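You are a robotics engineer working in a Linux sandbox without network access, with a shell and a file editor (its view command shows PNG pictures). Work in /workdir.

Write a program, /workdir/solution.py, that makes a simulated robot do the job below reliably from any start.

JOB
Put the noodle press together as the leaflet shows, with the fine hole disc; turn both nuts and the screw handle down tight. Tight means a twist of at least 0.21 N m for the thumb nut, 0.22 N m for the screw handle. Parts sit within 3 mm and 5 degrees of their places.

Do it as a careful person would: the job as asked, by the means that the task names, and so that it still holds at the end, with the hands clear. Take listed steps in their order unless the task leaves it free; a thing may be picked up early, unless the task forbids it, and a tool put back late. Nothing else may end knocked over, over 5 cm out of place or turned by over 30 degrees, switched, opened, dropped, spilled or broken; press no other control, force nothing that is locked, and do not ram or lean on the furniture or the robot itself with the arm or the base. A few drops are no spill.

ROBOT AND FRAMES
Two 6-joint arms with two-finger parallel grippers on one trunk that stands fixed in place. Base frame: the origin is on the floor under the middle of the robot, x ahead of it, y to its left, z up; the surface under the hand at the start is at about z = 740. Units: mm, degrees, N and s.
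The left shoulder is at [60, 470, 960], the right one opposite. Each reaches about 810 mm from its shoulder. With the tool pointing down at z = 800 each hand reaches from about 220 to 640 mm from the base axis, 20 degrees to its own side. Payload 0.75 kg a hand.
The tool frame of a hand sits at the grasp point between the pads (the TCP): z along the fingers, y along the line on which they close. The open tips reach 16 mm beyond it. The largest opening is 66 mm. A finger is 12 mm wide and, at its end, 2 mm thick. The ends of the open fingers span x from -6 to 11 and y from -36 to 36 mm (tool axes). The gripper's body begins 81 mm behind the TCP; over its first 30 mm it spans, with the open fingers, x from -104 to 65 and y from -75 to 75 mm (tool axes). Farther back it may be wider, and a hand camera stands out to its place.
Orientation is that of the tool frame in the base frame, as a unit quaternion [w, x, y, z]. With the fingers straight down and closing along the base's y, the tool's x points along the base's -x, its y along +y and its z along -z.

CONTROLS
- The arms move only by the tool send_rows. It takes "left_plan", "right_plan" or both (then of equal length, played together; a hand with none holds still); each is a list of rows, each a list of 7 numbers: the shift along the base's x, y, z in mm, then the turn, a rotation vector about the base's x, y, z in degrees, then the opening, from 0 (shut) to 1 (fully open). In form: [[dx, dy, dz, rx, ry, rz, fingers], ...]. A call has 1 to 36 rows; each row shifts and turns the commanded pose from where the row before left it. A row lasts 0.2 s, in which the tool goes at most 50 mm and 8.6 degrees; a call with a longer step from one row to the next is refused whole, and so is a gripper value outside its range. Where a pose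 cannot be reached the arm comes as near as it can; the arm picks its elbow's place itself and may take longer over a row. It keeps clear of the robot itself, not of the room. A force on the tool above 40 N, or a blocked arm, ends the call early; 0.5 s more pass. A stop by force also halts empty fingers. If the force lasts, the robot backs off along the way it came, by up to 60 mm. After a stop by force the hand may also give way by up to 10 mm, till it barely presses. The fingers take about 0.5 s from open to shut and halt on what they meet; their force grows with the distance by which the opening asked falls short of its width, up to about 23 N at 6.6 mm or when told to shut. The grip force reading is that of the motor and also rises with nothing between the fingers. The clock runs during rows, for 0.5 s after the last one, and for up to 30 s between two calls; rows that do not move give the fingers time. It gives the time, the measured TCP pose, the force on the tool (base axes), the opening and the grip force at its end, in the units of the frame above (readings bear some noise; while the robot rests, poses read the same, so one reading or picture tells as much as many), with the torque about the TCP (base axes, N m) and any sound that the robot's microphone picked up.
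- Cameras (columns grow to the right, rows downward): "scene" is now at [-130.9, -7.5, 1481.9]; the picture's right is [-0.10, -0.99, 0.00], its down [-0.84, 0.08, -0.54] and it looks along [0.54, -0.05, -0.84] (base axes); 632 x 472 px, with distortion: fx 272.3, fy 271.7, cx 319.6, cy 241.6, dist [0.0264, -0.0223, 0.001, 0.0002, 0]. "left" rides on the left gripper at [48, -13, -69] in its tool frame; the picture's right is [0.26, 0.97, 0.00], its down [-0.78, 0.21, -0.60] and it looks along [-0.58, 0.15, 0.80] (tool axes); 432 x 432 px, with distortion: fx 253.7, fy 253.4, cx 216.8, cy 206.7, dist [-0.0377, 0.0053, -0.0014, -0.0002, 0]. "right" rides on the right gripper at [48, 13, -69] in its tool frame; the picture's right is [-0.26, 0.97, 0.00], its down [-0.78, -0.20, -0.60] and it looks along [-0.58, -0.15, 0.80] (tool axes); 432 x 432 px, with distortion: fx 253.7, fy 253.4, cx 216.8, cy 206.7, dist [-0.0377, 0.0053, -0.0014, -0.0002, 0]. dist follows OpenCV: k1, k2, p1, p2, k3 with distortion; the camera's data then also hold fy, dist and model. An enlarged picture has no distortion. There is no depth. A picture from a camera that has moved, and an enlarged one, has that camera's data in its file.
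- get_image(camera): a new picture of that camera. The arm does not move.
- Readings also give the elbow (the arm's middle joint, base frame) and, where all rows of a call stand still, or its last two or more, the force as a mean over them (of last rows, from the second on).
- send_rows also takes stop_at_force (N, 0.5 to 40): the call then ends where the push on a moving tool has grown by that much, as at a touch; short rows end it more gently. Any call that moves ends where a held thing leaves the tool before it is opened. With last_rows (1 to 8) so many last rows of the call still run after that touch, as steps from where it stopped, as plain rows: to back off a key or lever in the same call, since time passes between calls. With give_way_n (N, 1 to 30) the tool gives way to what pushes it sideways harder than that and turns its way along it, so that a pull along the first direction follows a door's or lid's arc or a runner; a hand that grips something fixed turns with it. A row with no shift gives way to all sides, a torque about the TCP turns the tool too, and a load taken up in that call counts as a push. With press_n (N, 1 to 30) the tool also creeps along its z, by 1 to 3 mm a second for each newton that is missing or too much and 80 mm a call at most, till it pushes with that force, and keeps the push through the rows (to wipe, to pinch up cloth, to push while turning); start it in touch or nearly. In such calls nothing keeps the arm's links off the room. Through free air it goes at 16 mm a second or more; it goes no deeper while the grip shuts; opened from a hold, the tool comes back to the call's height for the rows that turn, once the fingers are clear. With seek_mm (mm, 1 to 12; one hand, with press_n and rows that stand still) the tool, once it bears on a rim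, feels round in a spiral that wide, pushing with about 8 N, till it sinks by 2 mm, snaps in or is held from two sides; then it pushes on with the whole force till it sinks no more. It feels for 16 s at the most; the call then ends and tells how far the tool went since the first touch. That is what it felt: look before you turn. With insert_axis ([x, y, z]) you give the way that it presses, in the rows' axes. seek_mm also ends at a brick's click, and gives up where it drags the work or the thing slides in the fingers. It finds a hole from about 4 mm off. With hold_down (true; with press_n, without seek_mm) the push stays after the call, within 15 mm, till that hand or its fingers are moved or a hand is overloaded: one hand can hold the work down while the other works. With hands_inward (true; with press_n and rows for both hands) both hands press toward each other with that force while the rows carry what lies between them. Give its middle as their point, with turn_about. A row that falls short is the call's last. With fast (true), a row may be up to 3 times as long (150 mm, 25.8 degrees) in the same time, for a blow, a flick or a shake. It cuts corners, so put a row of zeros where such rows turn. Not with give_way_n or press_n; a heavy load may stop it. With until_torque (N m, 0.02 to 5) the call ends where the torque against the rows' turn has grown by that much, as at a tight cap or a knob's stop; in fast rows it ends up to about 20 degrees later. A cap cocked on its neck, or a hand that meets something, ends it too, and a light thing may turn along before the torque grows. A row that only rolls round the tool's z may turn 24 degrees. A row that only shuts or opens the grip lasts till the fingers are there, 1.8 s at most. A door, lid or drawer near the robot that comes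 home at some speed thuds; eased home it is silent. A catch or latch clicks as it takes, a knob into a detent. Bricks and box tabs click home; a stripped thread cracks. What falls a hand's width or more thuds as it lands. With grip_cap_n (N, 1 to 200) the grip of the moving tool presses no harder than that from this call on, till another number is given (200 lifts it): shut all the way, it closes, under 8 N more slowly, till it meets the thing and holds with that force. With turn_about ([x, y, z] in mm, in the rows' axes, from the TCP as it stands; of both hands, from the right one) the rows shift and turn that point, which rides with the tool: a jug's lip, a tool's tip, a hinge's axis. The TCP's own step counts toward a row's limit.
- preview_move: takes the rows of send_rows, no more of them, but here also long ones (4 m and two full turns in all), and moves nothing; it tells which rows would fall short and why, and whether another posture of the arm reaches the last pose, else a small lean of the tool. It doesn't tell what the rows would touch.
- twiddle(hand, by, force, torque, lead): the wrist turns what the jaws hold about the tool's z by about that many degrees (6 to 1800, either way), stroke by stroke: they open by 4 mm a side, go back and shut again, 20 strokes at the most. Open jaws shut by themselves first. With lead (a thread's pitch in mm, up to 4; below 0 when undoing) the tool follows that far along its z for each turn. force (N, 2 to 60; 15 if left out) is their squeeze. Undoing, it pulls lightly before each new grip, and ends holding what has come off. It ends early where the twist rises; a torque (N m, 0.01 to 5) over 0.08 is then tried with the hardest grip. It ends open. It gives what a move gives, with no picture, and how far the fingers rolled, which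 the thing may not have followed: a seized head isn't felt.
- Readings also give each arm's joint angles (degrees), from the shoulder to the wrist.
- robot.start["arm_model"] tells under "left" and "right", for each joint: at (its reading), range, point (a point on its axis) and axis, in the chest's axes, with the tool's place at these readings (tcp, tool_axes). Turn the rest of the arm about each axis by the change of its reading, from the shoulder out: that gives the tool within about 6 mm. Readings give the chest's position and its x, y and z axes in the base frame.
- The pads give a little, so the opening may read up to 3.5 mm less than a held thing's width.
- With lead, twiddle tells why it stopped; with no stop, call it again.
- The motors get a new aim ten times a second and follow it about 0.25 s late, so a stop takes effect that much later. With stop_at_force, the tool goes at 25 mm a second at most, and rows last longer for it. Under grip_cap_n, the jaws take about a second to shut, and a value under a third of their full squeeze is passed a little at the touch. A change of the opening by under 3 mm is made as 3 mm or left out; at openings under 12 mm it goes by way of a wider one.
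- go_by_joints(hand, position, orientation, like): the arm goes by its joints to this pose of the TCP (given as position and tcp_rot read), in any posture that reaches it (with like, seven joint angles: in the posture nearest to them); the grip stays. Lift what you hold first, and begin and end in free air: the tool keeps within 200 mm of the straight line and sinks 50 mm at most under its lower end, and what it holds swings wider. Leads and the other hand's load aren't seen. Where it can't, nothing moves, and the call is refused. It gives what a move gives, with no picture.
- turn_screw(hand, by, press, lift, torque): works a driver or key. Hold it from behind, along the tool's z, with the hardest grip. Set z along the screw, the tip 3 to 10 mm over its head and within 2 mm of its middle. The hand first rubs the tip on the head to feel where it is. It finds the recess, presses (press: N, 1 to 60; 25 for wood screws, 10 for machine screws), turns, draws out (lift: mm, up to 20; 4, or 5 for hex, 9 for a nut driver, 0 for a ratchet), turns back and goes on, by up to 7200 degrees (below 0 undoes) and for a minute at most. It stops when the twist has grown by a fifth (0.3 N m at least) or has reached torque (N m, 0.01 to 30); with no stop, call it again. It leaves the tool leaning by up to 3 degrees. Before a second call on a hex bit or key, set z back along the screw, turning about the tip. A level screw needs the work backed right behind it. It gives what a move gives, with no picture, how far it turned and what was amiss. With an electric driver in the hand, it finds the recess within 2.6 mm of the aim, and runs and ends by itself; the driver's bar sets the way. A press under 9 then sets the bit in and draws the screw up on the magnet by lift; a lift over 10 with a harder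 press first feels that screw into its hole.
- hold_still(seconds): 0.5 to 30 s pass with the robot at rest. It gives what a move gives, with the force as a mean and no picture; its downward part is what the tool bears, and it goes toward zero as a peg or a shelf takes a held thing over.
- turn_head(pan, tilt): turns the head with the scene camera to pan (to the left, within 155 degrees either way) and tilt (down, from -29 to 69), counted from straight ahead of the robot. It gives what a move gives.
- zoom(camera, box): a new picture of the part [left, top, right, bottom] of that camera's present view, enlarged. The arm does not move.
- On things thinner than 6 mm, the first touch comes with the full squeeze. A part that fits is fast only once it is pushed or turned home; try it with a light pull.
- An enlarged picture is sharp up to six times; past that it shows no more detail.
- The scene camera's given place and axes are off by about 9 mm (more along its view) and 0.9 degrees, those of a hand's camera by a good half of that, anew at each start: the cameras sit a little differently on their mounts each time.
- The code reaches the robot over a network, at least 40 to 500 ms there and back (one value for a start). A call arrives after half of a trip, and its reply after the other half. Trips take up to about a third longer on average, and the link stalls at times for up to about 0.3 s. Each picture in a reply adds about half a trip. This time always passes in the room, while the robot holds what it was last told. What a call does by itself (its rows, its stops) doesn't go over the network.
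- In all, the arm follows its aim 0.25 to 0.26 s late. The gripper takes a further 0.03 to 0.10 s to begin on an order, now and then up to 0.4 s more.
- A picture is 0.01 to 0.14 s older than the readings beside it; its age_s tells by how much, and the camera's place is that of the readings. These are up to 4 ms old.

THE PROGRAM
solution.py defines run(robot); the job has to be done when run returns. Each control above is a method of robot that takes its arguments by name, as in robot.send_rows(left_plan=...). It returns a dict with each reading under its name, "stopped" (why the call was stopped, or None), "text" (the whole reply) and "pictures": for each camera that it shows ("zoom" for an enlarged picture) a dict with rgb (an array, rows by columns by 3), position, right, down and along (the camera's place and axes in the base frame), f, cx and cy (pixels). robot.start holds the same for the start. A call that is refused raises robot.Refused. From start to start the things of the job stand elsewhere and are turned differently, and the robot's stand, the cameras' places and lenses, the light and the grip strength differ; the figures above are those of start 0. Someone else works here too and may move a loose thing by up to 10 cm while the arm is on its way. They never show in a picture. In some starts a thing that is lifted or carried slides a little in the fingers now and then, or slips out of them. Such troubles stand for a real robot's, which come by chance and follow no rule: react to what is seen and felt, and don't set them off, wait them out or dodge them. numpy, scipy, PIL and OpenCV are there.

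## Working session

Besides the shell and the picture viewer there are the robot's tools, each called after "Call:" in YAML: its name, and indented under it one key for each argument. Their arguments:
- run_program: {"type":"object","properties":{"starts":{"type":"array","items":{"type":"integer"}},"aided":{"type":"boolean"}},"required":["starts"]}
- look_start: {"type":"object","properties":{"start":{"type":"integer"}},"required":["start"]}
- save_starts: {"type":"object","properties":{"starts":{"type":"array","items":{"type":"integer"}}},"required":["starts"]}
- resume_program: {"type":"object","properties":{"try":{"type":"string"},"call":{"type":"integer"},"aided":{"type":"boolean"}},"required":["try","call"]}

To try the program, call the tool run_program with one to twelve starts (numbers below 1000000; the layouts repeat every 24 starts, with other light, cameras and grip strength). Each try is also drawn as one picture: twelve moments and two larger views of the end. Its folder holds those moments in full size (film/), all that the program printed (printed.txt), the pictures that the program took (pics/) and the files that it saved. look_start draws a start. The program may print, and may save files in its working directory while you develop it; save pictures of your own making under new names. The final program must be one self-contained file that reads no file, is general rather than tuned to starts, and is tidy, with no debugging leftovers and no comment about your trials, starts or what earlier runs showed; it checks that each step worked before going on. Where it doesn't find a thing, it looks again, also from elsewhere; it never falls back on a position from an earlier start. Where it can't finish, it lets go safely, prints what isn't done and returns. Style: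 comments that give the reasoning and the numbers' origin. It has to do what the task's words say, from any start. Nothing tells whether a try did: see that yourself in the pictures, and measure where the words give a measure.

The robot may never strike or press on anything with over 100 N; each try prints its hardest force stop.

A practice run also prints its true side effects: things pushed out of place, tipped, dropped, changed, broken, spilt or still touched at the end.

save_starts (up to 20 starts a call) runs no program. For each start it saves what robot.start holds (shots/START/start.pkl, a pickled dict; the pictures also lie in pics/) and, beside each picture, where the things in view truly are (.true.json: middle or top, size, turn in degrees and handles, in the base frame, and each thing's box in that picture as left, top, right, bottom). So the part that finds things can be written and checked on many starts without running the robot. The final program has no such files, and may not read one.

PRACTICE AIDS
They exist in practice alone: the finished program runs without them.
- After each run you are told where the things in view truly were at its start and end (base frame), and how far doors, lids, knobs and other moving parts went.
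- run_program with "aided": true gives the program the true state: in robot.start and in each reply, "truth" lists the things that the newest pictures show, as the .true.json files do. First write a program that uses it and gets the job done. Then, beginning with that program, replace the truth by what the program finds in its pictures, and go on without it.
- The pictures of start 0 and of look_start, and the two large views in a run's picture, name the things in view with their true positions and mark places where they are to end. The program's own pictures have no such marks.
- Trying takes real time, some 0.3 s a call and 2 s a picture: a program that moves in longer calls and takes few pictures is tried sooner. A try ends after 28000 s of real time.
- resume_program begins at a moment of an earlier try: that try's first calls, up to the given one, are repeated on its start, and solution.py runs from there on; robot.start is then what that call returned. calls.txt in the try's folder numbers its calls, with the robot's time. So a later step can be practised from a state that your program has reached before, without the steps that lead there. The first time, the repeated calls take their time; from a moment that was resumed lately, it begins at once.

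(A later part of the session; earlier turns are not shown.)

View /workdir/runs/045_start147/film.png

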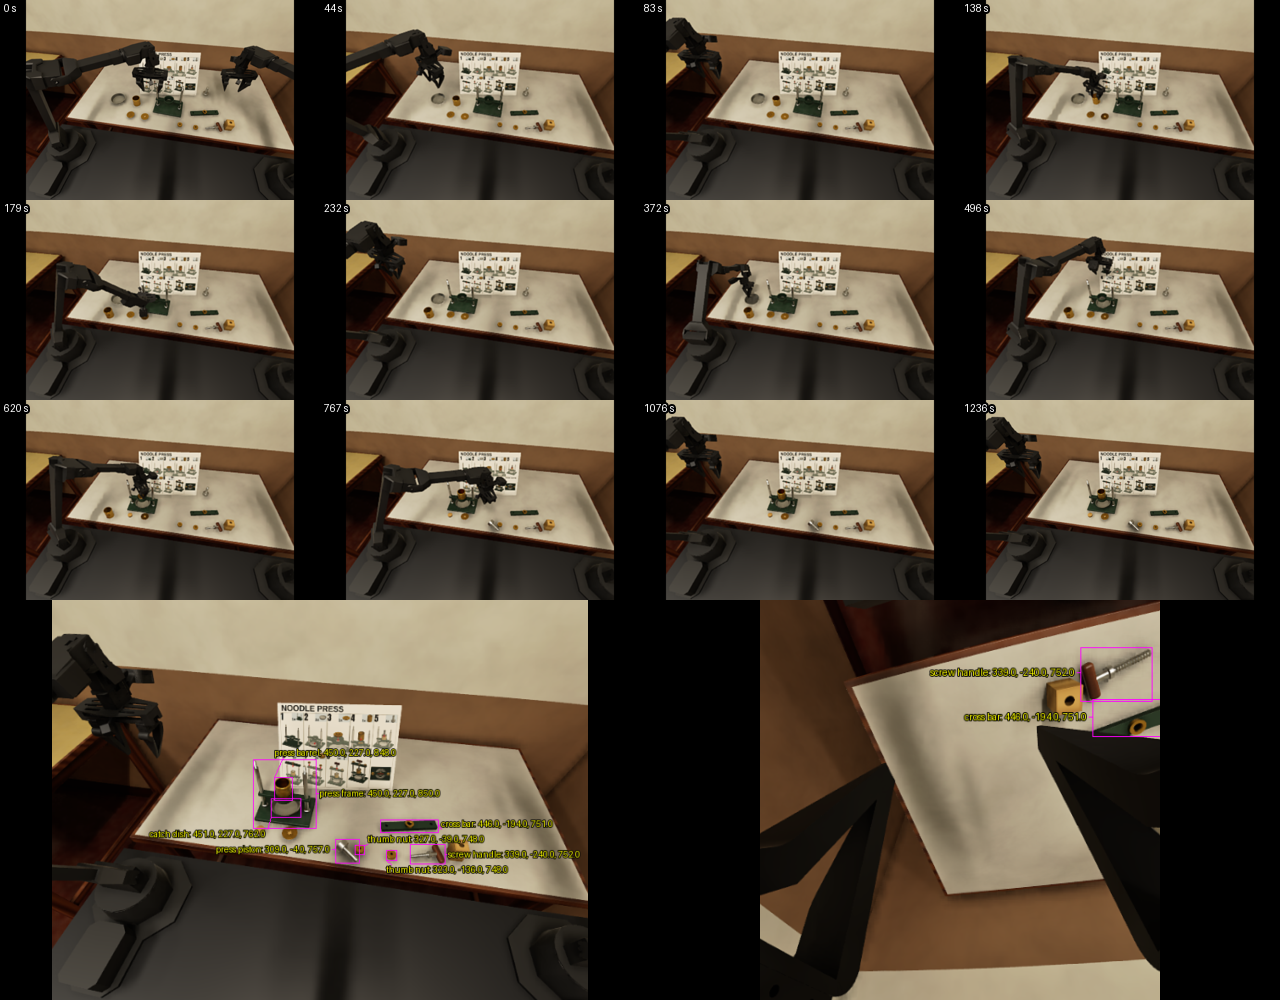

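View /workdir/runs/045_start148/film.png

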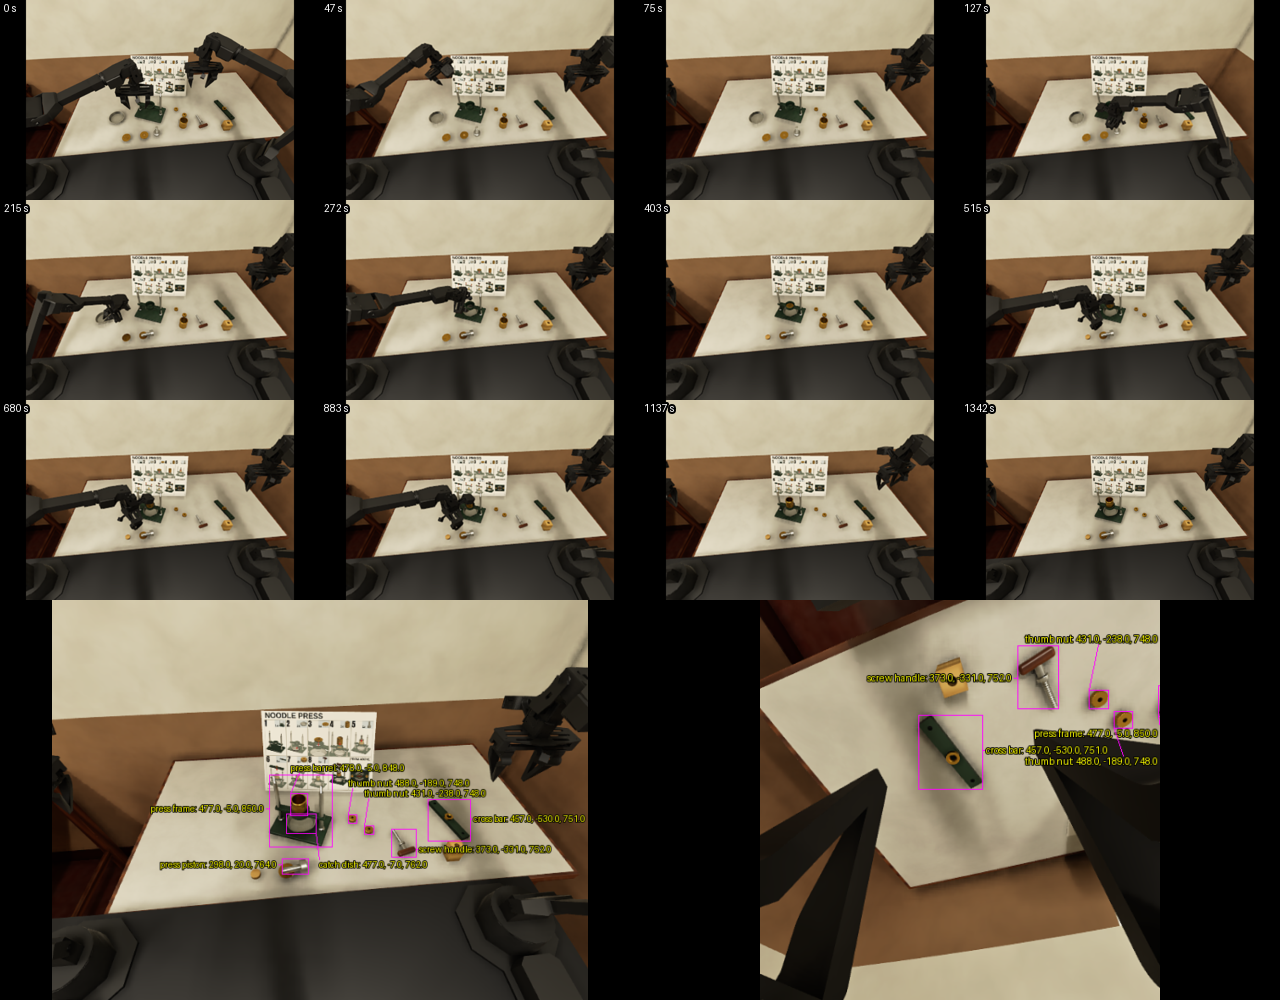

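```bash
cd /workdir; cat src/55_belief.py | sed -n 1,181p; cat dev/ck.py; cat dev/expK.py; cat dev/harness.py
```

```text
# ---------------------------------------------------------------- what is believed, and how surely

class Belief:
    """One Kalman filter over the poses of all things, the cameras' mounts and the arms' errors.

    The readings are some degrees off, so only pictures tie a hand to a part. Every fit of a shape in a picture
    measures the pose between a camera and a thing, and corrects all that has a share in that pose.
    """

    def __init__(self):
        self.nodes, self.spread = [], np.zeros((0, 0))

    def add(self, node, size):
        self.nodes.append(node)
        self.spread = np.pad(self.spread, (0, size))
        return slice(len(self.spread) - size, len(self.spread))

    def rates(self, node, point):
        """How a node's pose, taken about that point, changes with the whole state."""
        out = np.zeros((6, len(self.spread)))
        while node is not None:
            out[:, node.slots] = lever(point - node.place[:3, 3]) @ node.rates()
            node = node.parent
        return out

    def between(self, node, other):
        """The same for the pose of one node as seen from another, and the covariance of that pose."""
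        point = node.place[:3, 3]
        rates = self.rates(node, point) - self.rates(other, point)
        return rates, rates @ self.spread @ rates.T

    def expect(self, node, camera):
        """As between, plus what a fit errs by of itself: 0.1 % of the distance, and 0.3 % along the sight line."""
        rates, spread = self.between(node, camera)
        sight = node.place[:3, 3] - camera.place[:3, 3]
        spread += np.diag(np.square([0.001 * norm(sight)] * 3 + [0.05] * 3))
        spread[:3, :3] += np.outer(sight, sight) * 0.003 ** 2
        return rates, spread

    def take(self, node, camera, fit):
        rates, spread = self.expect(node, camera)
        gain = self.spread @ rates.T @ np.linalg.inv(spread)
        change = gain @ gap(node.place, fit.place)
        self.spread -= gain @ (spread - fit.spread) @ gain.T
        self.spread = (self.spread + self.spread.T) / 2
        for each in self.nodes:
            each.correct(change[each.slots])


class Node:
    """A pose that is being estimated, relative to its parent (None for the room)."""

    def __init__(self, belief, parent, place, sigma):
        self.belief, self.slots = belief, belief.add(self, len(sigma))
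        self.put(parent, place, sigma)

    @property
    def place(self):
        return self.local if self.parent is None else self.parent.place @ self.local

    def rates(self):
        return np.eye(6) if self.parent is None else both_turned(self.parent.place)

    def correct(self, by):
        self.local = nudged(self.local, by)

    def put(self, parent, place, sigma, about=None):
        """Starts afresh at this pose in the room, from now on going with that parent."""
        self.parent, self.local = parent, place if parent is None else inv(parent.place) @ place
        self.belief.spread[self.slots] = self.belief.spread[:, self.slots] = 0
        self.loosen(sigma, about)

    def loosen(self, sigma, about=None):
        """Allows for a move of that size, along and round the axes of about (by default upright, at the node)."""
        about = pose(self.place[:3, 3]) if about is None else about
        rates = self.rates().T @ lever(self.place[:3, 3] - about[:3, 3]) @ both_turned(about)
        self.belief.spread[self.slots, self.slots] += rates @ np.diag(np.square(sigma)) @ rates.T


def flat(shift, turn=0.0):
    """The spread of something that stands on a level top."""
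    return [shift, shift, 0.1, 0.1, 0.1, turn]


class Thing(Node):
    """raised is the height of what it was laid out on; refuted lists places where a near look did not find it."""

    def __init__(self, belief, kind, name=None, raised=0.0):
        self.kind, self.shape, self.name = kind, kind.shape, name or kind.name
        self.raised, self.refuted, self.moved = raised, [], False
        super().__init__(belief, None, pose(), np.zeros(6))

    @property
    def root(self):
        """The lowest thing of the stack that this one belongs to."""
        return self.parent.root if isinstance(self.parent, Thing) else self

    @property
    def stack(self):
        """Itself and all that it bears."""
        return [self] + [thing for node in self.belief.nodes if isinstance(node, Thing) and node.parent is self
                         for thing in node.stack]

    @property
    def upside_down(self):
        """Whether it lies on its top, or is held from below."""
        return self.local[2, 2] * (1 if isinstance(self.parent, Arm) else -1) > 0.4

    @property
    def outline(self):
        return apply(self.place, self.kind.balls[:, :3])

    @property
    def middle(self):
        return apply(self.place, self.shape.middle)


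class Camera(Node):
    def __init__(self, rig, name, arm, sigma):
        self.rig, self.name, self.arm = rig, name, arm
        picture = rig.last["pictures"][name]
        self.told, self.count = camera_pose(picture), 1
        if arm:
            self.told = inv(arm.read) @ self.told
        super().__init__(rig.belief, arm, arm.place @ self.told if arm else self.told, sigma)
        self.whole = View(picture, self)
        self.size = np.array([self.whole.width, self.whole.height], float)

    def sees(self, points, tool=None):
        """The points' pixels, and which of them are in the picture (with the tool there, if given)."""
        self.whole.place = self.place if tool is None else tool @ self.local
        pixel = self.whole.project(points)
        return pixel, self.whole.inside(pixel, 6) & (self.whole.local(points)[:, 2] > 30)

    def enlarge(self, low, high):
        picture = self.rig.ask("zoom", camera=self.name, box=[float(v) for v in (*low, *high)])["pictures"]["zoom"]
        if self.arm:
            # The arm creeps, and the picture tells the reading of its own moment, more finely than a call does.
            # The mount that ties the two is the mean over all pictures.
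            self.count += 1
            self.told = nudged(self.told, gap(self.told, inv(self.arm.called) @ camera_pose(picture)) / self.count)
            self.arm.note(camera_pose(picture) @ inv(self.told))
        return picture

    def shoot(self, points=None, margin=0.0):
        """A picture, enlarged (which also undistorts it) to show the points with so many mm round them."""
        middle = half = self.size / 2
        if points is not None:
            pixel, shown = self.sees(points)
            if shown.any():
                scale = self.whole.scale(points[shown].mean(0))
                border = margin * scale + 5
                low, high = (pixel.min(0) - border).clip(0, self.size), (pixel.max(0) + border).clip(0, self.size)
                # It is sharp up to six times; and the shapes are not true enough for over 4.5 pixels a millimetre.
                half = half * min(max(((high - low) / self.size).max(), 1 / 6, scale / 4.5), 1)
                middle = ((low + high) / 2).clip(half, self.size - half)
        return View(self.enlarge(middle - half, middle + half), self)

    def panorama(self, points, times=4.5):
        """One large picture of the points, blended from overlapping enlargements."""
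        pixel = self.sees(points)[0]
        low, high = pixel.min(0).clip(0, self.size), pixel.max(0).clip(0, self.size)
        tile = self.size / times
        f, centre = self.whole.f * times, ((self.whole.cx, self.whole.cy) - low) * times
        size = tuple(int(v) for v in (high - low) * times)
        ramps = [np.minimum(np.arange(n), np.arange(n)[::-1]).clip(0, 40) for n in self.size[::-1]]
        feather = np.outer(*ramps).astype(np.float32)[..., None]
        total = np.zeros((*size[::-1], 4), np.float32)
        for corner in itertools.product(*(np.linspace(a, b - t, int((b - a - t) / (0.85 * t)) + 2)
                                          for a, b, t in zip(low, high, tile))):
            picture = self.enlarge(corner, corner + tile)
            scale = f / picture["f"]
            move = np.c_[np.eye(2) * scale, centre - scale * np.array([picture["cx"], picture["cy"]])]
            left, top = move[:, 2].clip(0).astype(int)
            part = total[top:top + len(feather) + 20, left:left + len(feather[0]) + 20]
            move[:, 2] -= left, top
            part += cv2.warpAffine(np.dstack([picture["rgb"] * feather, feather]), move, part.shape[1::-1])
        total[..., :3] /= np.maximum(total[..., 3:], 1e-3)
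        return View(dict(rgb=total[..., :3].astype(np.uint8), f=f, cx=centre[0], cy=centre[1]), self)


# offline helpers: load a checkpoint and a saved panorama
exec(open('/workdir/dev/tools.py').read())
np.set_printoptions(precision=1,suppress=True,linewidth=200)
def load(path):
    class U(pickle.Unpickler):
        def persistent_load(s,k): return None if k=='robot' else eval(k)
        def find_class(s,m,n): return globals()[n] if n in globals() and not m.startswith(('numpy','scipy','builtins','collections')) else super().find_class(m,n)
    return U(open(glob.glob('/workdir/runs/'+path)[0],'rb')).load()
def pano(job,path,times=4.5):
    cam=job.rig.head; rgb=cv2.imread(glob.glob('/workdir/runs/'+path)[0])[...,::-1]
    pixel=cam.sees(np.r_[grid(*ZONE.T, (TABLE, TABLE + 100)), [[850, 0, TABLE + 290]]])[0]; low=pixel.min(0).clip(0,cam.size)
    c=((cam.whole.cx, cam.whole.cy) - low) * times
    return View(dict(rgb=rgb,f=cam.whole.f*times,cx=c[0],cy=c[1]),cam)
def flip(job,t):
    rig=job.rig
    _,A,g=min(((c,a,g) for c,a,g in Planner(rig,t).options(rig.arms) if g.width!=28 and(t.kind is NUT or 7<abs(g.hold[0,3])<14)),key=rating); B=rig.other(A)
    pick(rig,A,t,g)
    best=(np.inf,)
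    room=Obstacles(rig.layout(but=[t])); side=np.sign(B.link.shoulder[1])
    for z, yaw, pitch, roll in itertools.product((900, 1000, 1100), (50, 70, 90), (0, 20, 40), range(0, 360, 30)):
        there = pose((400, 0, z), rot((0, 0, side * yaw)) @ rot((0, 90 + pitch, 0)) @ rot((0, 0, roll)))
        c=z/200+A.strain([there,shifted(there,-50*there[:3,2])],room,least=25,load=t.kind)
        if c<best[0]:
            for gb in FROM_BELOW[t.kind]:
              if abs(tilt_of(gb.hold))<35 :
                for spin in range(0,360,180 if t.kind is BAR else 30):
                    g2=gb._replace(hold=spun(spin)@gb.hold,backward=True); tool=there@t.local@g2.hold
                    cc=c+g2.cost+B.strain([shifted(tool,-by*tool[:3,2]) for by in(60,25,0)],Obstacles([],np.vstack(A.balls(A.solve(there),g.width))),g.width,2)+B.strain([shifted(tool,-by*tool[:3,2]) for by in(60,25,0)],room,least=25,load=t.kind)
                    if cc<best[0]: best=(cc,there,g2)
    _,there,g2=best; print('flip',best[0],there[:3,3])
    rig.travel(A,A.reach(there)); look_at_load(rig,A); A.rest()
    grasp(rig,B,t,g2); A.load=None; A.grip(released(A.held)); A.glide(shifted(A.place,50*way_out(A.place,True)),6); look_at_load(rig,B); rig.park(A)
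    P=Planner(rig,t); opts=[]
    for spot in grid(np.arange(rig.near+80,560,40),np.arange(-520,521,40),[TABLE]):
        if P.obstacles.room(np.array([[*spot+10*UP,0]]),table=False,enough=200)>(55 if t.kind is BAR else 45):
            for yaw in range(0,360,30):
                s=Seat(None,upright(*spot,yaw)@t.kind.tipped(180)); opts.append((P.strain(B,B.hold,s),s))
    c,s=min(opts,key=rating); print('lay flipped',c,s.place[:3,3])
    lay_down(rig,B,s); rig.park(B); rig.forget(t); t.put(None,t.kind.lying(*t.middle[:2]),np.zeros(6))
def run(robot):
    job=Job(spy(robot)); rig=job.rig
    try:
        job.wake()
        for t in(job.bar,):
            for k in range(2):
                try: job.recover(True); job.survey(); flip(job,t); break
                except Trouble as e: say('flip failed',e)
            checkpoint(job,'flipped')
            for k in range(3):
                try:
                    job.recover(False); job.survey(); say(T(),t.name,'found' if t in rig.things else 'MISSING','upside down',t.upside_down)
                    if t.upside_down: turn_over(rig,t)
                    else: _,A,g=min(Planner(rig,t).options(rig.arms),key=rating); pick(rig,A,t,g)
                    say(T(),'held',t.parent.hand,gap(inv(t.parent.held.hold),t.local))
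                    job.put_aside(t.parent); break
                except Trouble as e: say('failed',e)
        job.leave()
    except Exception:
        say(traceback.format_exc()); checkpoint(job,'CRASH')
    finally: _end(job)
# ======== DEV HARNESS ========
import pickle,time,os,traceback,json,resource,builtins
exec(open('/workdir/dev/draw.py').read())
LOGF=None
def print(*a,**k):
    global LOGF
    LOGF=LOGF or open('log.txt','a',buffering=1)
    builtins.print(*a,**k,file=LOGF)
def say(*a): builtins.print(*a,flush=True); print(*a)
class Spy:
    def __init__(s,robot): s._r=robot; s.start=robot.start; s.n=0; s.truth={}; s.t=0; s._note(robot.start); s.f=open('readings.txt','a',buffering=1)
    def _note(s,r):
        s.t=r.get('time',s.t)
        if r.get('truth'): s.now=r['truth']; s.truth.update({t['name']+(str(i) if 'nut' in t['name'] else ''):t for i,t in enumerate(r['truth'])})
    def __getattr__(s,name):
        f=getattr(s._r,name)
        if name=='Refused': return f
        def g(**kw):
            s.n+=1; r=f(**kw); s._note(r)
            if name!='zoom':
                h='left' if 'left_plan' in kw else 'right'
                s.f.write(json.dumps([s.n,s.t,h,len(kw.get(h+'_plan',[])),*[r.get(h+'_'+k) for k in('position','joint angles','ft_force','torque','opening','finger_force')],r.get('stopped')])+'\n')
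            if r.get('stopped'): print('  !! stop at call',s.n,name,r['stopped'])
            if 'heard' in r.get('text','').lower(): print('  !! sound at',s.n,[l for l in r['text'].split('\n') if 'heard' in l.lower()])
            return r
        return g
SPY=None; LOGV=[]
_fitted=Rig.fitted
def fitted(self,*a,**k):
    f=_fitted(self,*a,**k); LOGV[:]=[f]; return f
Rig.fitted=fitted
_observe=Rig.observe
def observe(self,view,node,*a,**k):
    before=node.place; cam=view.camera
    ok=_observe(self,view,node,*a,**k); f=LOGV[-1]
    name=getattr(node,'name','fingers'); d=gap(before,f.place)
    tr=''
    if "now" in SPY.__dict__ and node not in self.arms:
        T=[t for t in SPY.now if NAMES.get(t['name']) is node.kind]
        if T:
            t=min(T,key=lambda t:norm(node.middle-t['centre'])); tr=' err %s tilt %.1f/%s'%(np.round(node.middle-t['centre'],1),tilt_of(node.place),t.get('tilt'))
    print('    [%d] %s sees %-7s %s sc %.2f n %d sur %.1f d %s%s'%(SPY.n,cam.name,name,'ok' if ok else 'NO',f.score,f.count,f.surprise,np.round(d,1),tr))
    os.makedirs('ov',exist_ok=True); big=view.width>700
    if not big or not os.path.exists('ov/%04d.pkl'%SPY.n) or not ok:
        pickle.dump(dict(jpg=cv2.imencode('.jpg',view.rgb,[cv2.IMWRITE_JPEG_QUALITY,95])[1],f=view.f,cx=view.cx,cy=view.cy,place=view.place,cam=cam.name,
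            things=[(t.kind.name,t.place) for t in self.things],jaws=[(a.opening,a.place) for a in self.arms],name=name,fit=f.place,ok=ok,prior=before,
            spread=self.belief.expect(node,cam)[1],truth=SPY.__dict__.get('now')),open('ov/%04d.pkl'%SPY.n,'wb'))
    return ok
Rig.observe=observe
_settle=Arm.settle
def settle(self,tool,*a,**k):
    n=SPY.n; _settle(self,tool,*a,**k); print('    settle %s in %d: %s'%(self.hand,SPY.n-n,gap(self.place,tool)))
Arm.settle=settle
def _globals():
    return {k:v for k,v in globals().items() if isinstance(v,(Kind,type)) and getattr(v,'__module__',None)==Kind.__module__}
def checkpoint(job,label=''):
    G=_globals(); ids={id(v):k for k,v in G.items()}; ids.update({id(v.shape):k+'.shape' for k,v in G.items() if isinstance(v,Kind)})
    class P(pickle.Pickler):
        def persistent_id(s,o): return 'robot' if o is job.rig.robot else ids.get(id(o))
    job.rig.last={k:v for k,v in job.rig.last.items() if k!='pictures'}
    with open('ck_%d.pkl'%SPY.n,'wb') as f: P(f).dump(job)
    print('== checkpoint',SPY.n,label,'t=%.0f cpu=%.0f'%(SPY.t,time.process_time()))
def restore(path):
    class U(pickle.Unpickler):
        def persistent_load(s,k): return SPY if k=='robot' else eval(k)
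    job=U(open(path,'rb')).load(); SPY.n=int(path.split('_')[-1][:-4])
    r0=[a.read for a in job.rig.arms]
    job.rig.call('hold_still',seconds=0.5)
    print('restored; arms off by',[gap(r,a.read) for r,a in zip(r0,job.rig.arms)])
    return job
def spy(robot):
    global SPY
    SPY=Spy(robot); return SPY
def truth(*names):
    for t in SPY.__dict__.get('now',[]):
        if any(n in t['name'].split() for n in names) and t['centre'][2]>758 or t['centre'][2]<700: print('    TRUTH',*[v for k,v in t.items() if k not in('box','size')])
def guarded(job,f):
    try: f()
    except Exception:
        checkpoint(job,'CRASH'); raise
np.set_printoptions(precision=1,suppress=True,linewidth=200)
```

```bash
cd /workdir; awk '/slipped/{f=1} f' runs/045_start120/log.txt | grep -v -E "scene sees (frame|bar|screw|barrel|block|piston|first|second|dish)" | cut -c1-190 | head -60; echo; grep -B12 -A6 "cannot reach" runs/045_start145/log.txt | head -40 | cut -c1-190; echo; grep -E "TWIST|stroke first" runs/045_start125/log.txt runs/045_start98/log.txt | cut -c1-260 | head -60
```

```text
[305 t=525] TROUBLE a thing slipped out of the fingers
Trying again, as a thing slipped out of the fingers.
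    [322] scene sees disc    ok sc 0.84 n 73 sur 0.0 d [ 0.2  0.1 -0.5  0.   0.   0.1] err [-24.3 -75.3   5.5] tilt 0.0/15
    [322] scene sees disc    ok sc 0.79 n 26 sur 0.0 d [ 1.2 -0.5  0.1  0.   0.  -0. ] err [   9.8 -148.7   -6.5] tilt 0.0/15
== checkpoint 322 disc t=530 cpu=240
[322 t=530] PICK disc left from [335.8  67.3 740. ] tilt 30 w 51 back False
    [325] left sees disc    NO sc 0.05 n 120 sur 0.5 d [-1.6 -0.3 -0.4  0.   0.  -0. ] err [ 35.8 -72.7 -11.5] tilt 0.0/0
    [326] left sees disc    NO sc 0.13 n 119 sur 1.0 d [-10.1  -0.7  -0.2   0.    0.   -0.3] err [ 35.8 -72.7 -11.5] tilt 0.0/0
    [327] left sees disc    NO sc 0.17 n 114 sur 1.1 d [-10.5  -0.9  -1.3  -1.3   0.1  -0. ] err [ 35.8 -72.7 -11.5] tilt 0.0/0
[327 t=543]   FORGET disc [335.8  67.3 740. ]
[327 t=543] TROUBLE the disc is not where it was
Trying again, as the disc is not where it was.
    [344] scene sees disc    ok sc 0.82 n 73 sur 0.0 d [ 0.3  0.  -0.5  0.   0.   0.1] err [-24.3 -75.3   5.5] tilt 0.1/15
== checkpoint 344 disc t=554 cpu=245
    [347] right sees frame   ok sc 0.84 n 625 sur 0.5 d [-0.3  0.1 -0.2  0.2  0.1 -0. ] err [ 3.8  0.9 -0.1] tilt 0.1/0
[347 t=571]   SWEEP disc
    [351] left sees disc    ok sc 0.59 n 28 sur 0.0 d [-0.1  0.1  0.1  0.   0.  -0. ] err [ 0.8  6.  -6.5] tilt 0.0/15
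    [353] left sees disc    ok sc 0.55 n 34 sur 0.1 d [ 0.4 -0.6 -0.  -0.   0.   0. ] err [ 1.2  5.5 -6.5] tilt 0.0/15
[353 t=590] PICK disc left from [327.2 221.5 740. ] tilt 30 w 51 back False
    [355] left sees disc    NO sc 0.39 n 138 sur 1.4 d [-0.4 -2.6  1.   0.  -0.  -0.6] err [ 1.2  5.5 -6.5] tilt 0.0/15
    [356] left sees disc    NO sc 0.41 n 116 sur 0.1 d [-0.4 -2.9  0.4  0.  -0.  -1.9] err [ 1.2  5.5 -6.5] tilt 0.0/15
    [357] left sees disc    ok sc 0.96 n 118 sur 4.6 d [-0.3 -3.7  4.2 10.2  9.6  0.1] err [ 1.2  1.6 -2.8] tilt 14.0/15
[357 t=596] TROUBLE the disc is not where it was
Trying again, as the disc is not where it was.
    [373] scene sees disc    ok sc 0.89 n 68 sur 0.5 d [ 0.9 -0.5  0.3  0.9  0.1  1.4] err [ 1.8  1.1 -2.4] tilt 14.7/15
    [373] scene sees disc    ok sc 0.83 n 73 sur 0.0 d [ 0.2  0.  -0.4  0.   0.   0. ] err [-24.4 -75.4   5.5] tilt 0.1/15
== checkpoint 373 disc t=601 cpu=249
[373 t=601] PICK disc left from [327.6 217.4 744.1] tilt 16 w 51 back False
    [375] left sees disc    ok sc 0.87 n 163 sur 0.3 d [-0.6 -0.2  1.1  0.1  0.2 -0.1] err [ 1.5  1.  -1.8] tilt 14.9/15
    [377] left sees disc    ok sc 0.83 n 163 sur 0.6 d [ 0.  -0.3 -0.3  0.6  0.1 -0.1] err [ 1.5  0.9 -1.9] tilt 15.4/15
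    settle left in 1: [ 0.2  0.6  0.2 -0.   0.1  0. ]
    [379] left sees disc    ok sc 0.88 n 163 sur 0.3 d [ 0.2  0.   0.1  0.3  0.2 -0.2] err [ 1.6  0.9 -1.8] tilt 15.7/15
    holes 37
[383 t=623]   grasped left 48.6 27.7
    [385] left sees disc    ok sc 0.96 n 138 sur 1.0 d [-0.5 -1.   0.7 -1.4 -1.1  0. ] err [ 1.8  0.9 -1.5] tilt 14.4/15
[385 t=625]   picked 48.6 27.8 in hand [-0.9  0.9  0.4  0.3  1.5 -0. ]
[385 t=625] BRING disc
    [387] left sees disc    ok sc 0.83 n 135 sur 1.4 d [ 0.3 -0.   0.2  1.7  0.2  0.1] err [ 2.8  1.2 -1.7] tilt 1.9/1
    [388] left sees frame   ok sc 0.92 n 215 sur 0.4 d [-0.7  0.3  0.5  0.   0.2  0.2] err [ 3.8  1.  -0.1] tilt 0.1/0
    [390] left sees frame   ok sc 0.88 n 312 sur 0.1 d [-0.1 -0.1  0.2 -0.  -0.   0. ] err [ 3.7  1.  -0.1] tilt 0.1/0
    settle left in 2: [-0.2  0.7 -0.3  0.   0.2 -0. ]
    [393] left sees frame   ok sc 0.90 n 318 sur 0.5 d [-0.2  0.2  0.2  0.  -0.  -0. ] err [ 3.7  1.  -0.1] tilt 0.1/0
    [393] left sees disc    ok sc 0.71 n 139 sur 4.8 d [-0.1  0.7 -0.6  5.7 -3.5  1. ] err [3.1 1.2 2.1] tilt 6.6/3
[393 t=641]   lined [-0.4 -0.9  0.4  5.6 -3.7  1.1]
    push short [0.6 0.  0.3] [1.5, -1.9, 2.8]
[394 t=643]   let go disc [-0.1  0.3 95. ] tilt 6.6 tool [  0.6   7.  107.7]
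    [398] left sees frame   ok sc 0.92 n 389 sur 0.0 d [ 0.  -0.  -0.2 -0.   0.   0. ] err [ 3.8  1.  -0.1] tilt 0.1/0
    [399] left sees disc    ok sc 0.79 n 163 sur 0.1 d [ 0.4 -0.1 -0.1 -0.3 -0.2  0. ] err [ 4.1 -0.1  0.3] tilt 0.5/0
[399 t=647]   inserted
[399 t=647] ADVANCED disc True [ 0.4 -0.1  0.4]
    [415] scene sees disc    ok sc 0.83 n 73 sur 0.0 d [ 0.2  0.  -0.4  0.   0.   0. ] err [-26.3 225.6 -62.5] tilt 0.1/0
== checkpoint 415 barrel t=653 cpu=253
[415 t=653] PICK barrel right from [299.9  63.3 740.2] tilt 10 w 50 back False
    [417] right sees barrel  ok sc 0.82 n 310 sur 1.9 d [ 0.9 -0.7  2.1  0.1 -0.1 -0.1] err [2.  1.  0.3] tilt 0.2/0
    [419] right sees barrel  ok sc 0.80 n 303 sur 0.0 d [ 0.1  0.1 -0.   0.  -0.  -0. ] err [2.1 1.1 0.3] tilt 0.2/0
    settle right in 3: [-0.6  0.   0.7  0.1  0.1  0.1]
    [423] right sees barrel  ok sc 0.75 n 296 sur 0.3 d [-0.  -0.3 -0.3 -0.  -0.  -0. ] err [2.1 0.9 0.3] tilt 0.3/0
[426 t=685]   grasped right 50.6 28.3
    [428] right sees barrel  ok sc 0.77 n 285 sur 0.3 d [-0.1 -0.1 -0.7  0.3  0.2  0. ] err [ 2.1  0.6 -0.2] tilt 0.3/0
[428 t=687]   picked 50.6 28.1 in hand [ 0.8  0.3  1.3 -0.2 -0.1 -0. ]

    settle left in 1: [ 1.   0.3 -0.2  0.1 -0.3 -0.2]
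    [96] left sees frame   ok sc 0.79 n 382 sur 0.5 d [-0.1 -0.1  0.2 -0.1  0.2 -0.1] err [-0.7  2.7 -0. ] tilt 0.1/0
    push short [ 6.6 14.4  0. ] [3.3, -12.4, -2.7]
    [100] left sees frame   ok sc 0.80 n 376 sur 0.5 d [ 0.3  1.8  0.6  0.3 -0.2 -0. ] err [-0.4  3.1  0.2] tilt 0.2/0
    push short [13.4 26.9  0.1] [-17.2, -10.5, 0.3]
    [102] left sees frame   ok sc 0.79 n 395 sur 0.8 d [-1.8  1.7 -0.2 -0.  -0.  -1.3] err [-0.8  3.9  0.1] tilt 0.2/0
    push short [13.6 31.2  0.6] [-21.2, -12.0, 0.7]
    [104] left sees frame   ok sc 0.78 n 410 sur 0.7 d [-0.4  2.4 -0.4 -0.1  0.1 -0.6] err [-0.2  3.4 -0.2] tilt 0.1/0
    push short [11.4 30.9  1.4] [-14.9, -12.3, 3.9]
    [106] left sees frame   ok sc 0.77 n 423 sur 0.5 d [ 0.   2.1 -0.  -0.   0.  -0.4] err [-0.8  3.6 -0.2] tilt 0.0/0
    push short [ 9.2 30.4  1.7] [-7.1, -15.6, 2.0]
    [108] left sees frame   ok sc 0.76 n 439 sur 0.2 d [-0.6  0.7 -0.5 -0.  -0.  -0.4] err [-0.3  3.5 -0.5] tilt 0.0/0
[110 t=206] TROUBLE the left hand cannot reach that far
Trying again, as the left hand cannot reach that far.
    [123] scene sees frame   ok sc 0.81 n 629 sur 1.9 d [ 3.5  1.8 -0.9  0.1 -0.1  0.1] err [ 0.9  4.2 -0.2] tilt 0.1/0
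    [123] scene sees bar     ok sc 0.94 n 255 sur 0.1 d [ 0.3 -0.3 -0.9  0.  -0.   0. ] err [0.9 2.9 6.1] tilt 0.0/0
    [123] scene sees dish    ok sc 0.75 n 257 sur 0.0 d [-0.1  0.   0.1 -0.   0.  -0. ] err [0.8 4.2 0.1] tilt 0.0/0
    [123] scene sees screw   ok sc 0.78 n 123 sur 0.1 d [ 0.3 -0.4 -0.5  0.  -0.  -0.1] err [ 1.3  3.7 -0.6] tilt 93.1/93
    [123] scene sees barrel  ok sc 0.85 n 130 sur 0.7 d [-0.9 -0.8  2.3  0.   0.  -0. ] err [-1.7  3.2  0. ] tilt 0.0/0
    [123] scene sees block   ok sc 0.87 n 170 sur 0.4 d [-0.9  0.7  1.6  0.   0.   0. ]
--
    [898] left sees frame   ok sc 0.00 n 0 sur 0.0 d [ -0.3   0.1 189.9   0.    0.   -0. ] err [ 0.7  2.9 -1. ] tilt 0.1/0
    [898] left sees dish    ok sc 0.78 n 505 sur 0.7 d [-0.8  0.4  0.4 -0.  -0.1 -0. ] err [-0.3  3.2 -0.8] tilt 0.1/0
    [900] left sees bar     NO sc 0.00 n 0 sur 0.0 d [0. 0. 0. 0. 0. 0.] err [0.1 2.9 5.1] tilt 0.2/0
    [900] left sees frame   ok sc 0.00 n 0 sur 0.0 d [ -0.4   0.  189.9  -0.1  -0.   -0.1] err [ 0.6  2.9 -0.9] tilt 0.2/0
    [901] left sees bar     NO sc 0.00 n 0 sur 0.0 d [0. 0. 0. 0. 0. 0.] err [-0.1  2.9  5.1] tilt 0.1/0
    [901] left sees frame   ok sc 0.00 n 0 sur 0.0 d [ -0.5   0.3 189.9  -0.   -0.   -0. ] err [ 0.5  2.9 -0.9] tilt 0.1/0
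    [901] left sees dish    ok sc 0.84 n 447 sur 0.8 d [ 0.  -0.2 -0.1  0.   0.1 -0. ] err [-0.4  2.9 -0.8] tilt 0.1/0
[901 t=1535]   inspected dish [ 0.3 -0.  14.1] tilt 0.0 world [0.2 0.3]
    TRUTH press frame [475.0, 202.0, 850.0] 55.0 0 [740.0, 960.0]
    TRUTH catch dish [476.0, 202.0, 762.0] 53.0 0 [754.0, 771.0]
[901 t=1535] ADVANCED dish True [0.3 0.1 0. ]
The press is put together, and the nuts and the screw are tight.
lay barrel; haul left 210; pull; !110 the left hand cannot reach that far; dish@0.7; [dish]; [disc]; [barrel]; [piston]; lay bar; [bar]; lay first nut; 0.32; [first nut]; lay second nut; 0.3
[902 t=1541] END cpu 360 rss 268 pending []

runs/045_start125/log.txt:[507 t=730]   stroke first nut [0.5 7.5 0.8] off [ 0.4  0.9  0.3  0.1 -0.1  0.4] open 28.5 32.5
runs/045_start125/log.txt:[513 t=741]   stroke first nut [0.2 7.  0.3] off [ 0.5  0.3 -0.2  0.1  0.1 -0. ] open 28.2 32.8
runs/045_start125/log.txt:[519 t=753]   stroke first nut [0.  5.7 0.1] off [ 0.7  0.2 -2.  -0.  -0.   0. ] open 28.8 33.3
runs/045_start125/log.txt:[525 t=764]   stroke first nut [0.1 4.7 0.3] off [ 1.1 -0.3 -2.7 -0.2 -0.1  0.1] open 29.1 33.3
runs/045_start125/log.txt:[532 t=778]   stroke first nut [0.2 3.6 0.4] off [ 0.6  0.4  0.4 -0.  -0.1  0. ] open 27.8 33.4
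runs/045_start125/log.txt:[538 t=789]   stroke first nut [0.2 2.7 0.2] off [ 0.3  0.6 -1.4  0.1 -0.1  0. ] open 28.2 32.9
runs/045_start125/log.txt:[547 t=812]   stroke first nut [0.1 1.7 0.2] off [ 1.3 -0.2 -0.5 -0.1  0.1 -0.2] open 28.8 32.9
runs/045_start125/log.txt:[554 t=829]   stroke first nut [0.1 0.7 0. ] off [ 0.3  0.5 -1.6  0.2 -0.  -0.3] open 29.1 32.8
runs/045_start125/log.txt:[562 t=835]   TWIST 0.10 idle 0.06 28.2 31.0 -156:-0.07/150 -154:0.16/148 -151:0.04/148 -151:-0.13/148
runs/045_start125/log.txt:[569 t=846]   stroke first nut [0.2 0.7 0.1] off [ 1.1 -0.5  0.9 -0.1 -0.3 -0.3] open 29.1 32.8
runs/045_start125/log.txt:[577 t=851]   TWIST 0.13 idle 0.06 28.5 33.3 -155:-0.12/149 -153:0.19/148 -150:0.06/148 -150:-0.08/148
runs/045_start125/log.txt:[582 t=856]   stroke first nut [0.2 0.7 0. ] off [ 0.9 -0.1  0.4 -0.1 -0.  -0.6] open 29.1 32.8
runs/045_start125/log.txt:[588 t=861]   TWIST 0.00 idle 0.06 28.2 33.2 -155:-0.04/151 -152:-0.05/150 -152:-0.06/151
runs/045_start125/log.txt:[593 t=866]   stroke first nut [0.1 0.7 0.1] off [ 0.6  0.7  0.7 -0.2  0.4 -0.1] open 28.8 32.8
runs/045_start125/log.txt:[609 t=878]   TWIST 0.37 idle 0.06 27.8 32.8 -142:-0.10/146 -140:0.22/145 -138:0.27/143 -135:0.28/141 -132:0.34/139 -129:0.36/137 -126:0.43/136 -126:-0.07/136
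runs/045_start125/log.txt:[759 t=1127]   TWIST 0.34 idle 0.05 28.2 33.1 -144:0.05/166 -143:0.40/165 -143:-0.06/165
runs/045_start125/log.txt:[960 t=1428]   TWIST 0.34 idle 0.06 17.3 32.8 75:-0.23/79 76:0.23/78 79:0.26/76 82:0.32/73 85:0.40/71 84:-0.07/71
runs/045_start98/log.txt:[550 t=1089]   stroke first nut [0.7 8.  0.7] off [-0.1  0.1 -1.3 -0.2 -0.1  0.1] open 27.9 32.8
runs/045_start98/log.txt:[558 t=1109]   stroke first nut [0.5 7.3 0.5] off [-0.3  0.1 -4.5 -0.1  0.1 -0.2] open 28.8 33.4
runs/045_start98/log.txt:[566 t=1128]   stroke first nut [0.3 6.2 0.6] off [-0.1 -0.   0.8 -0.1 -0.1  0.1] open 29.0 33.1
runs/045_start98/log.txt:[572 t=1140]   stroke first nut [0.3 5.1 0.4] off [-1.5 -0.5  0.8  0.2  0.2 -0.1] open 28.4 33.0
runs/045_start98/log.txt:[578 t=1153]   stroke first nut [0.3 4.1 0.2] off [-0.9 -0.3 -1.9  0.   0.1  0.2] open 28.2 32.8
runs/045_start98/log.txt:[586 t=1172]   stroke first nut [0.4 2.8 0.5] off [-0.5 -0.1 -2.3 -0.2  0.  -0.4] open 28.8 33.1
runs/045_start98/log.txt:[594 t=1193]   stroke first nut [0.3 1.9 0.3] off [ 0.7  0.8  1.4  0.3 -0.3 -0.1] open 29.0 32.3
runs/045_start98/log.txt:[606 t=1213]   TWIST 0.18 idle 0.05 28.4 32.9 131:-0.23/-100 132:0.22/-101 135:0.22/-102 139:0.16/-102 142:0.12/-102 142:-0.12/-102
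runs/045_start98/log.txt:[613 t=1228]   stroke first nut [0.2 1.1 0.6] off [-0.6 -0.3  0.2 -0.  -0.1  0.1] open 29.0 32.8
runs/045_start98/log.txt:[627 t=1241]   TWIST 0.23 idle 0.05 28.2 33.2 -156:-0.21/-101 -156:0.28/-102 -153:0.25/-103 -150:0.20/-103 -146:0.19/-103 -143:0.03/-103 -143:-0.24/-103
runs/045_start98/log.txt:[632 t=1247]   stroke first nut [0.2 0.8 0.5] off [-0.8 -0.3 -1.1  0.2  0.2 -1.4] open 29.0 32.4
runs/045_start98/log.txt:[638 t=1252]   TWIST 0.33 idle 0.05 28.8 33.1 -158:-0.25/-106 -157:0.38/-106 -158:-0.23/-106
runs/045_start98/log.txt:[744 t=1452]   TWIST 0.39 idle 0.04 28.6 33.1 -137:-0.15/156 -136:0.44/155 -137:-0.11/155
runs/045_start98/log.txt:[927 t=1780]   TWIST 0.37 idle 0.07 17.2 33.0 62:-0.18/-15 64:0.20/-16 66:0.24/-19 69:0.26/-22 72:0.35/-24 75:0.35/-27 78:0.44/-29 77:-0.08/-29
```

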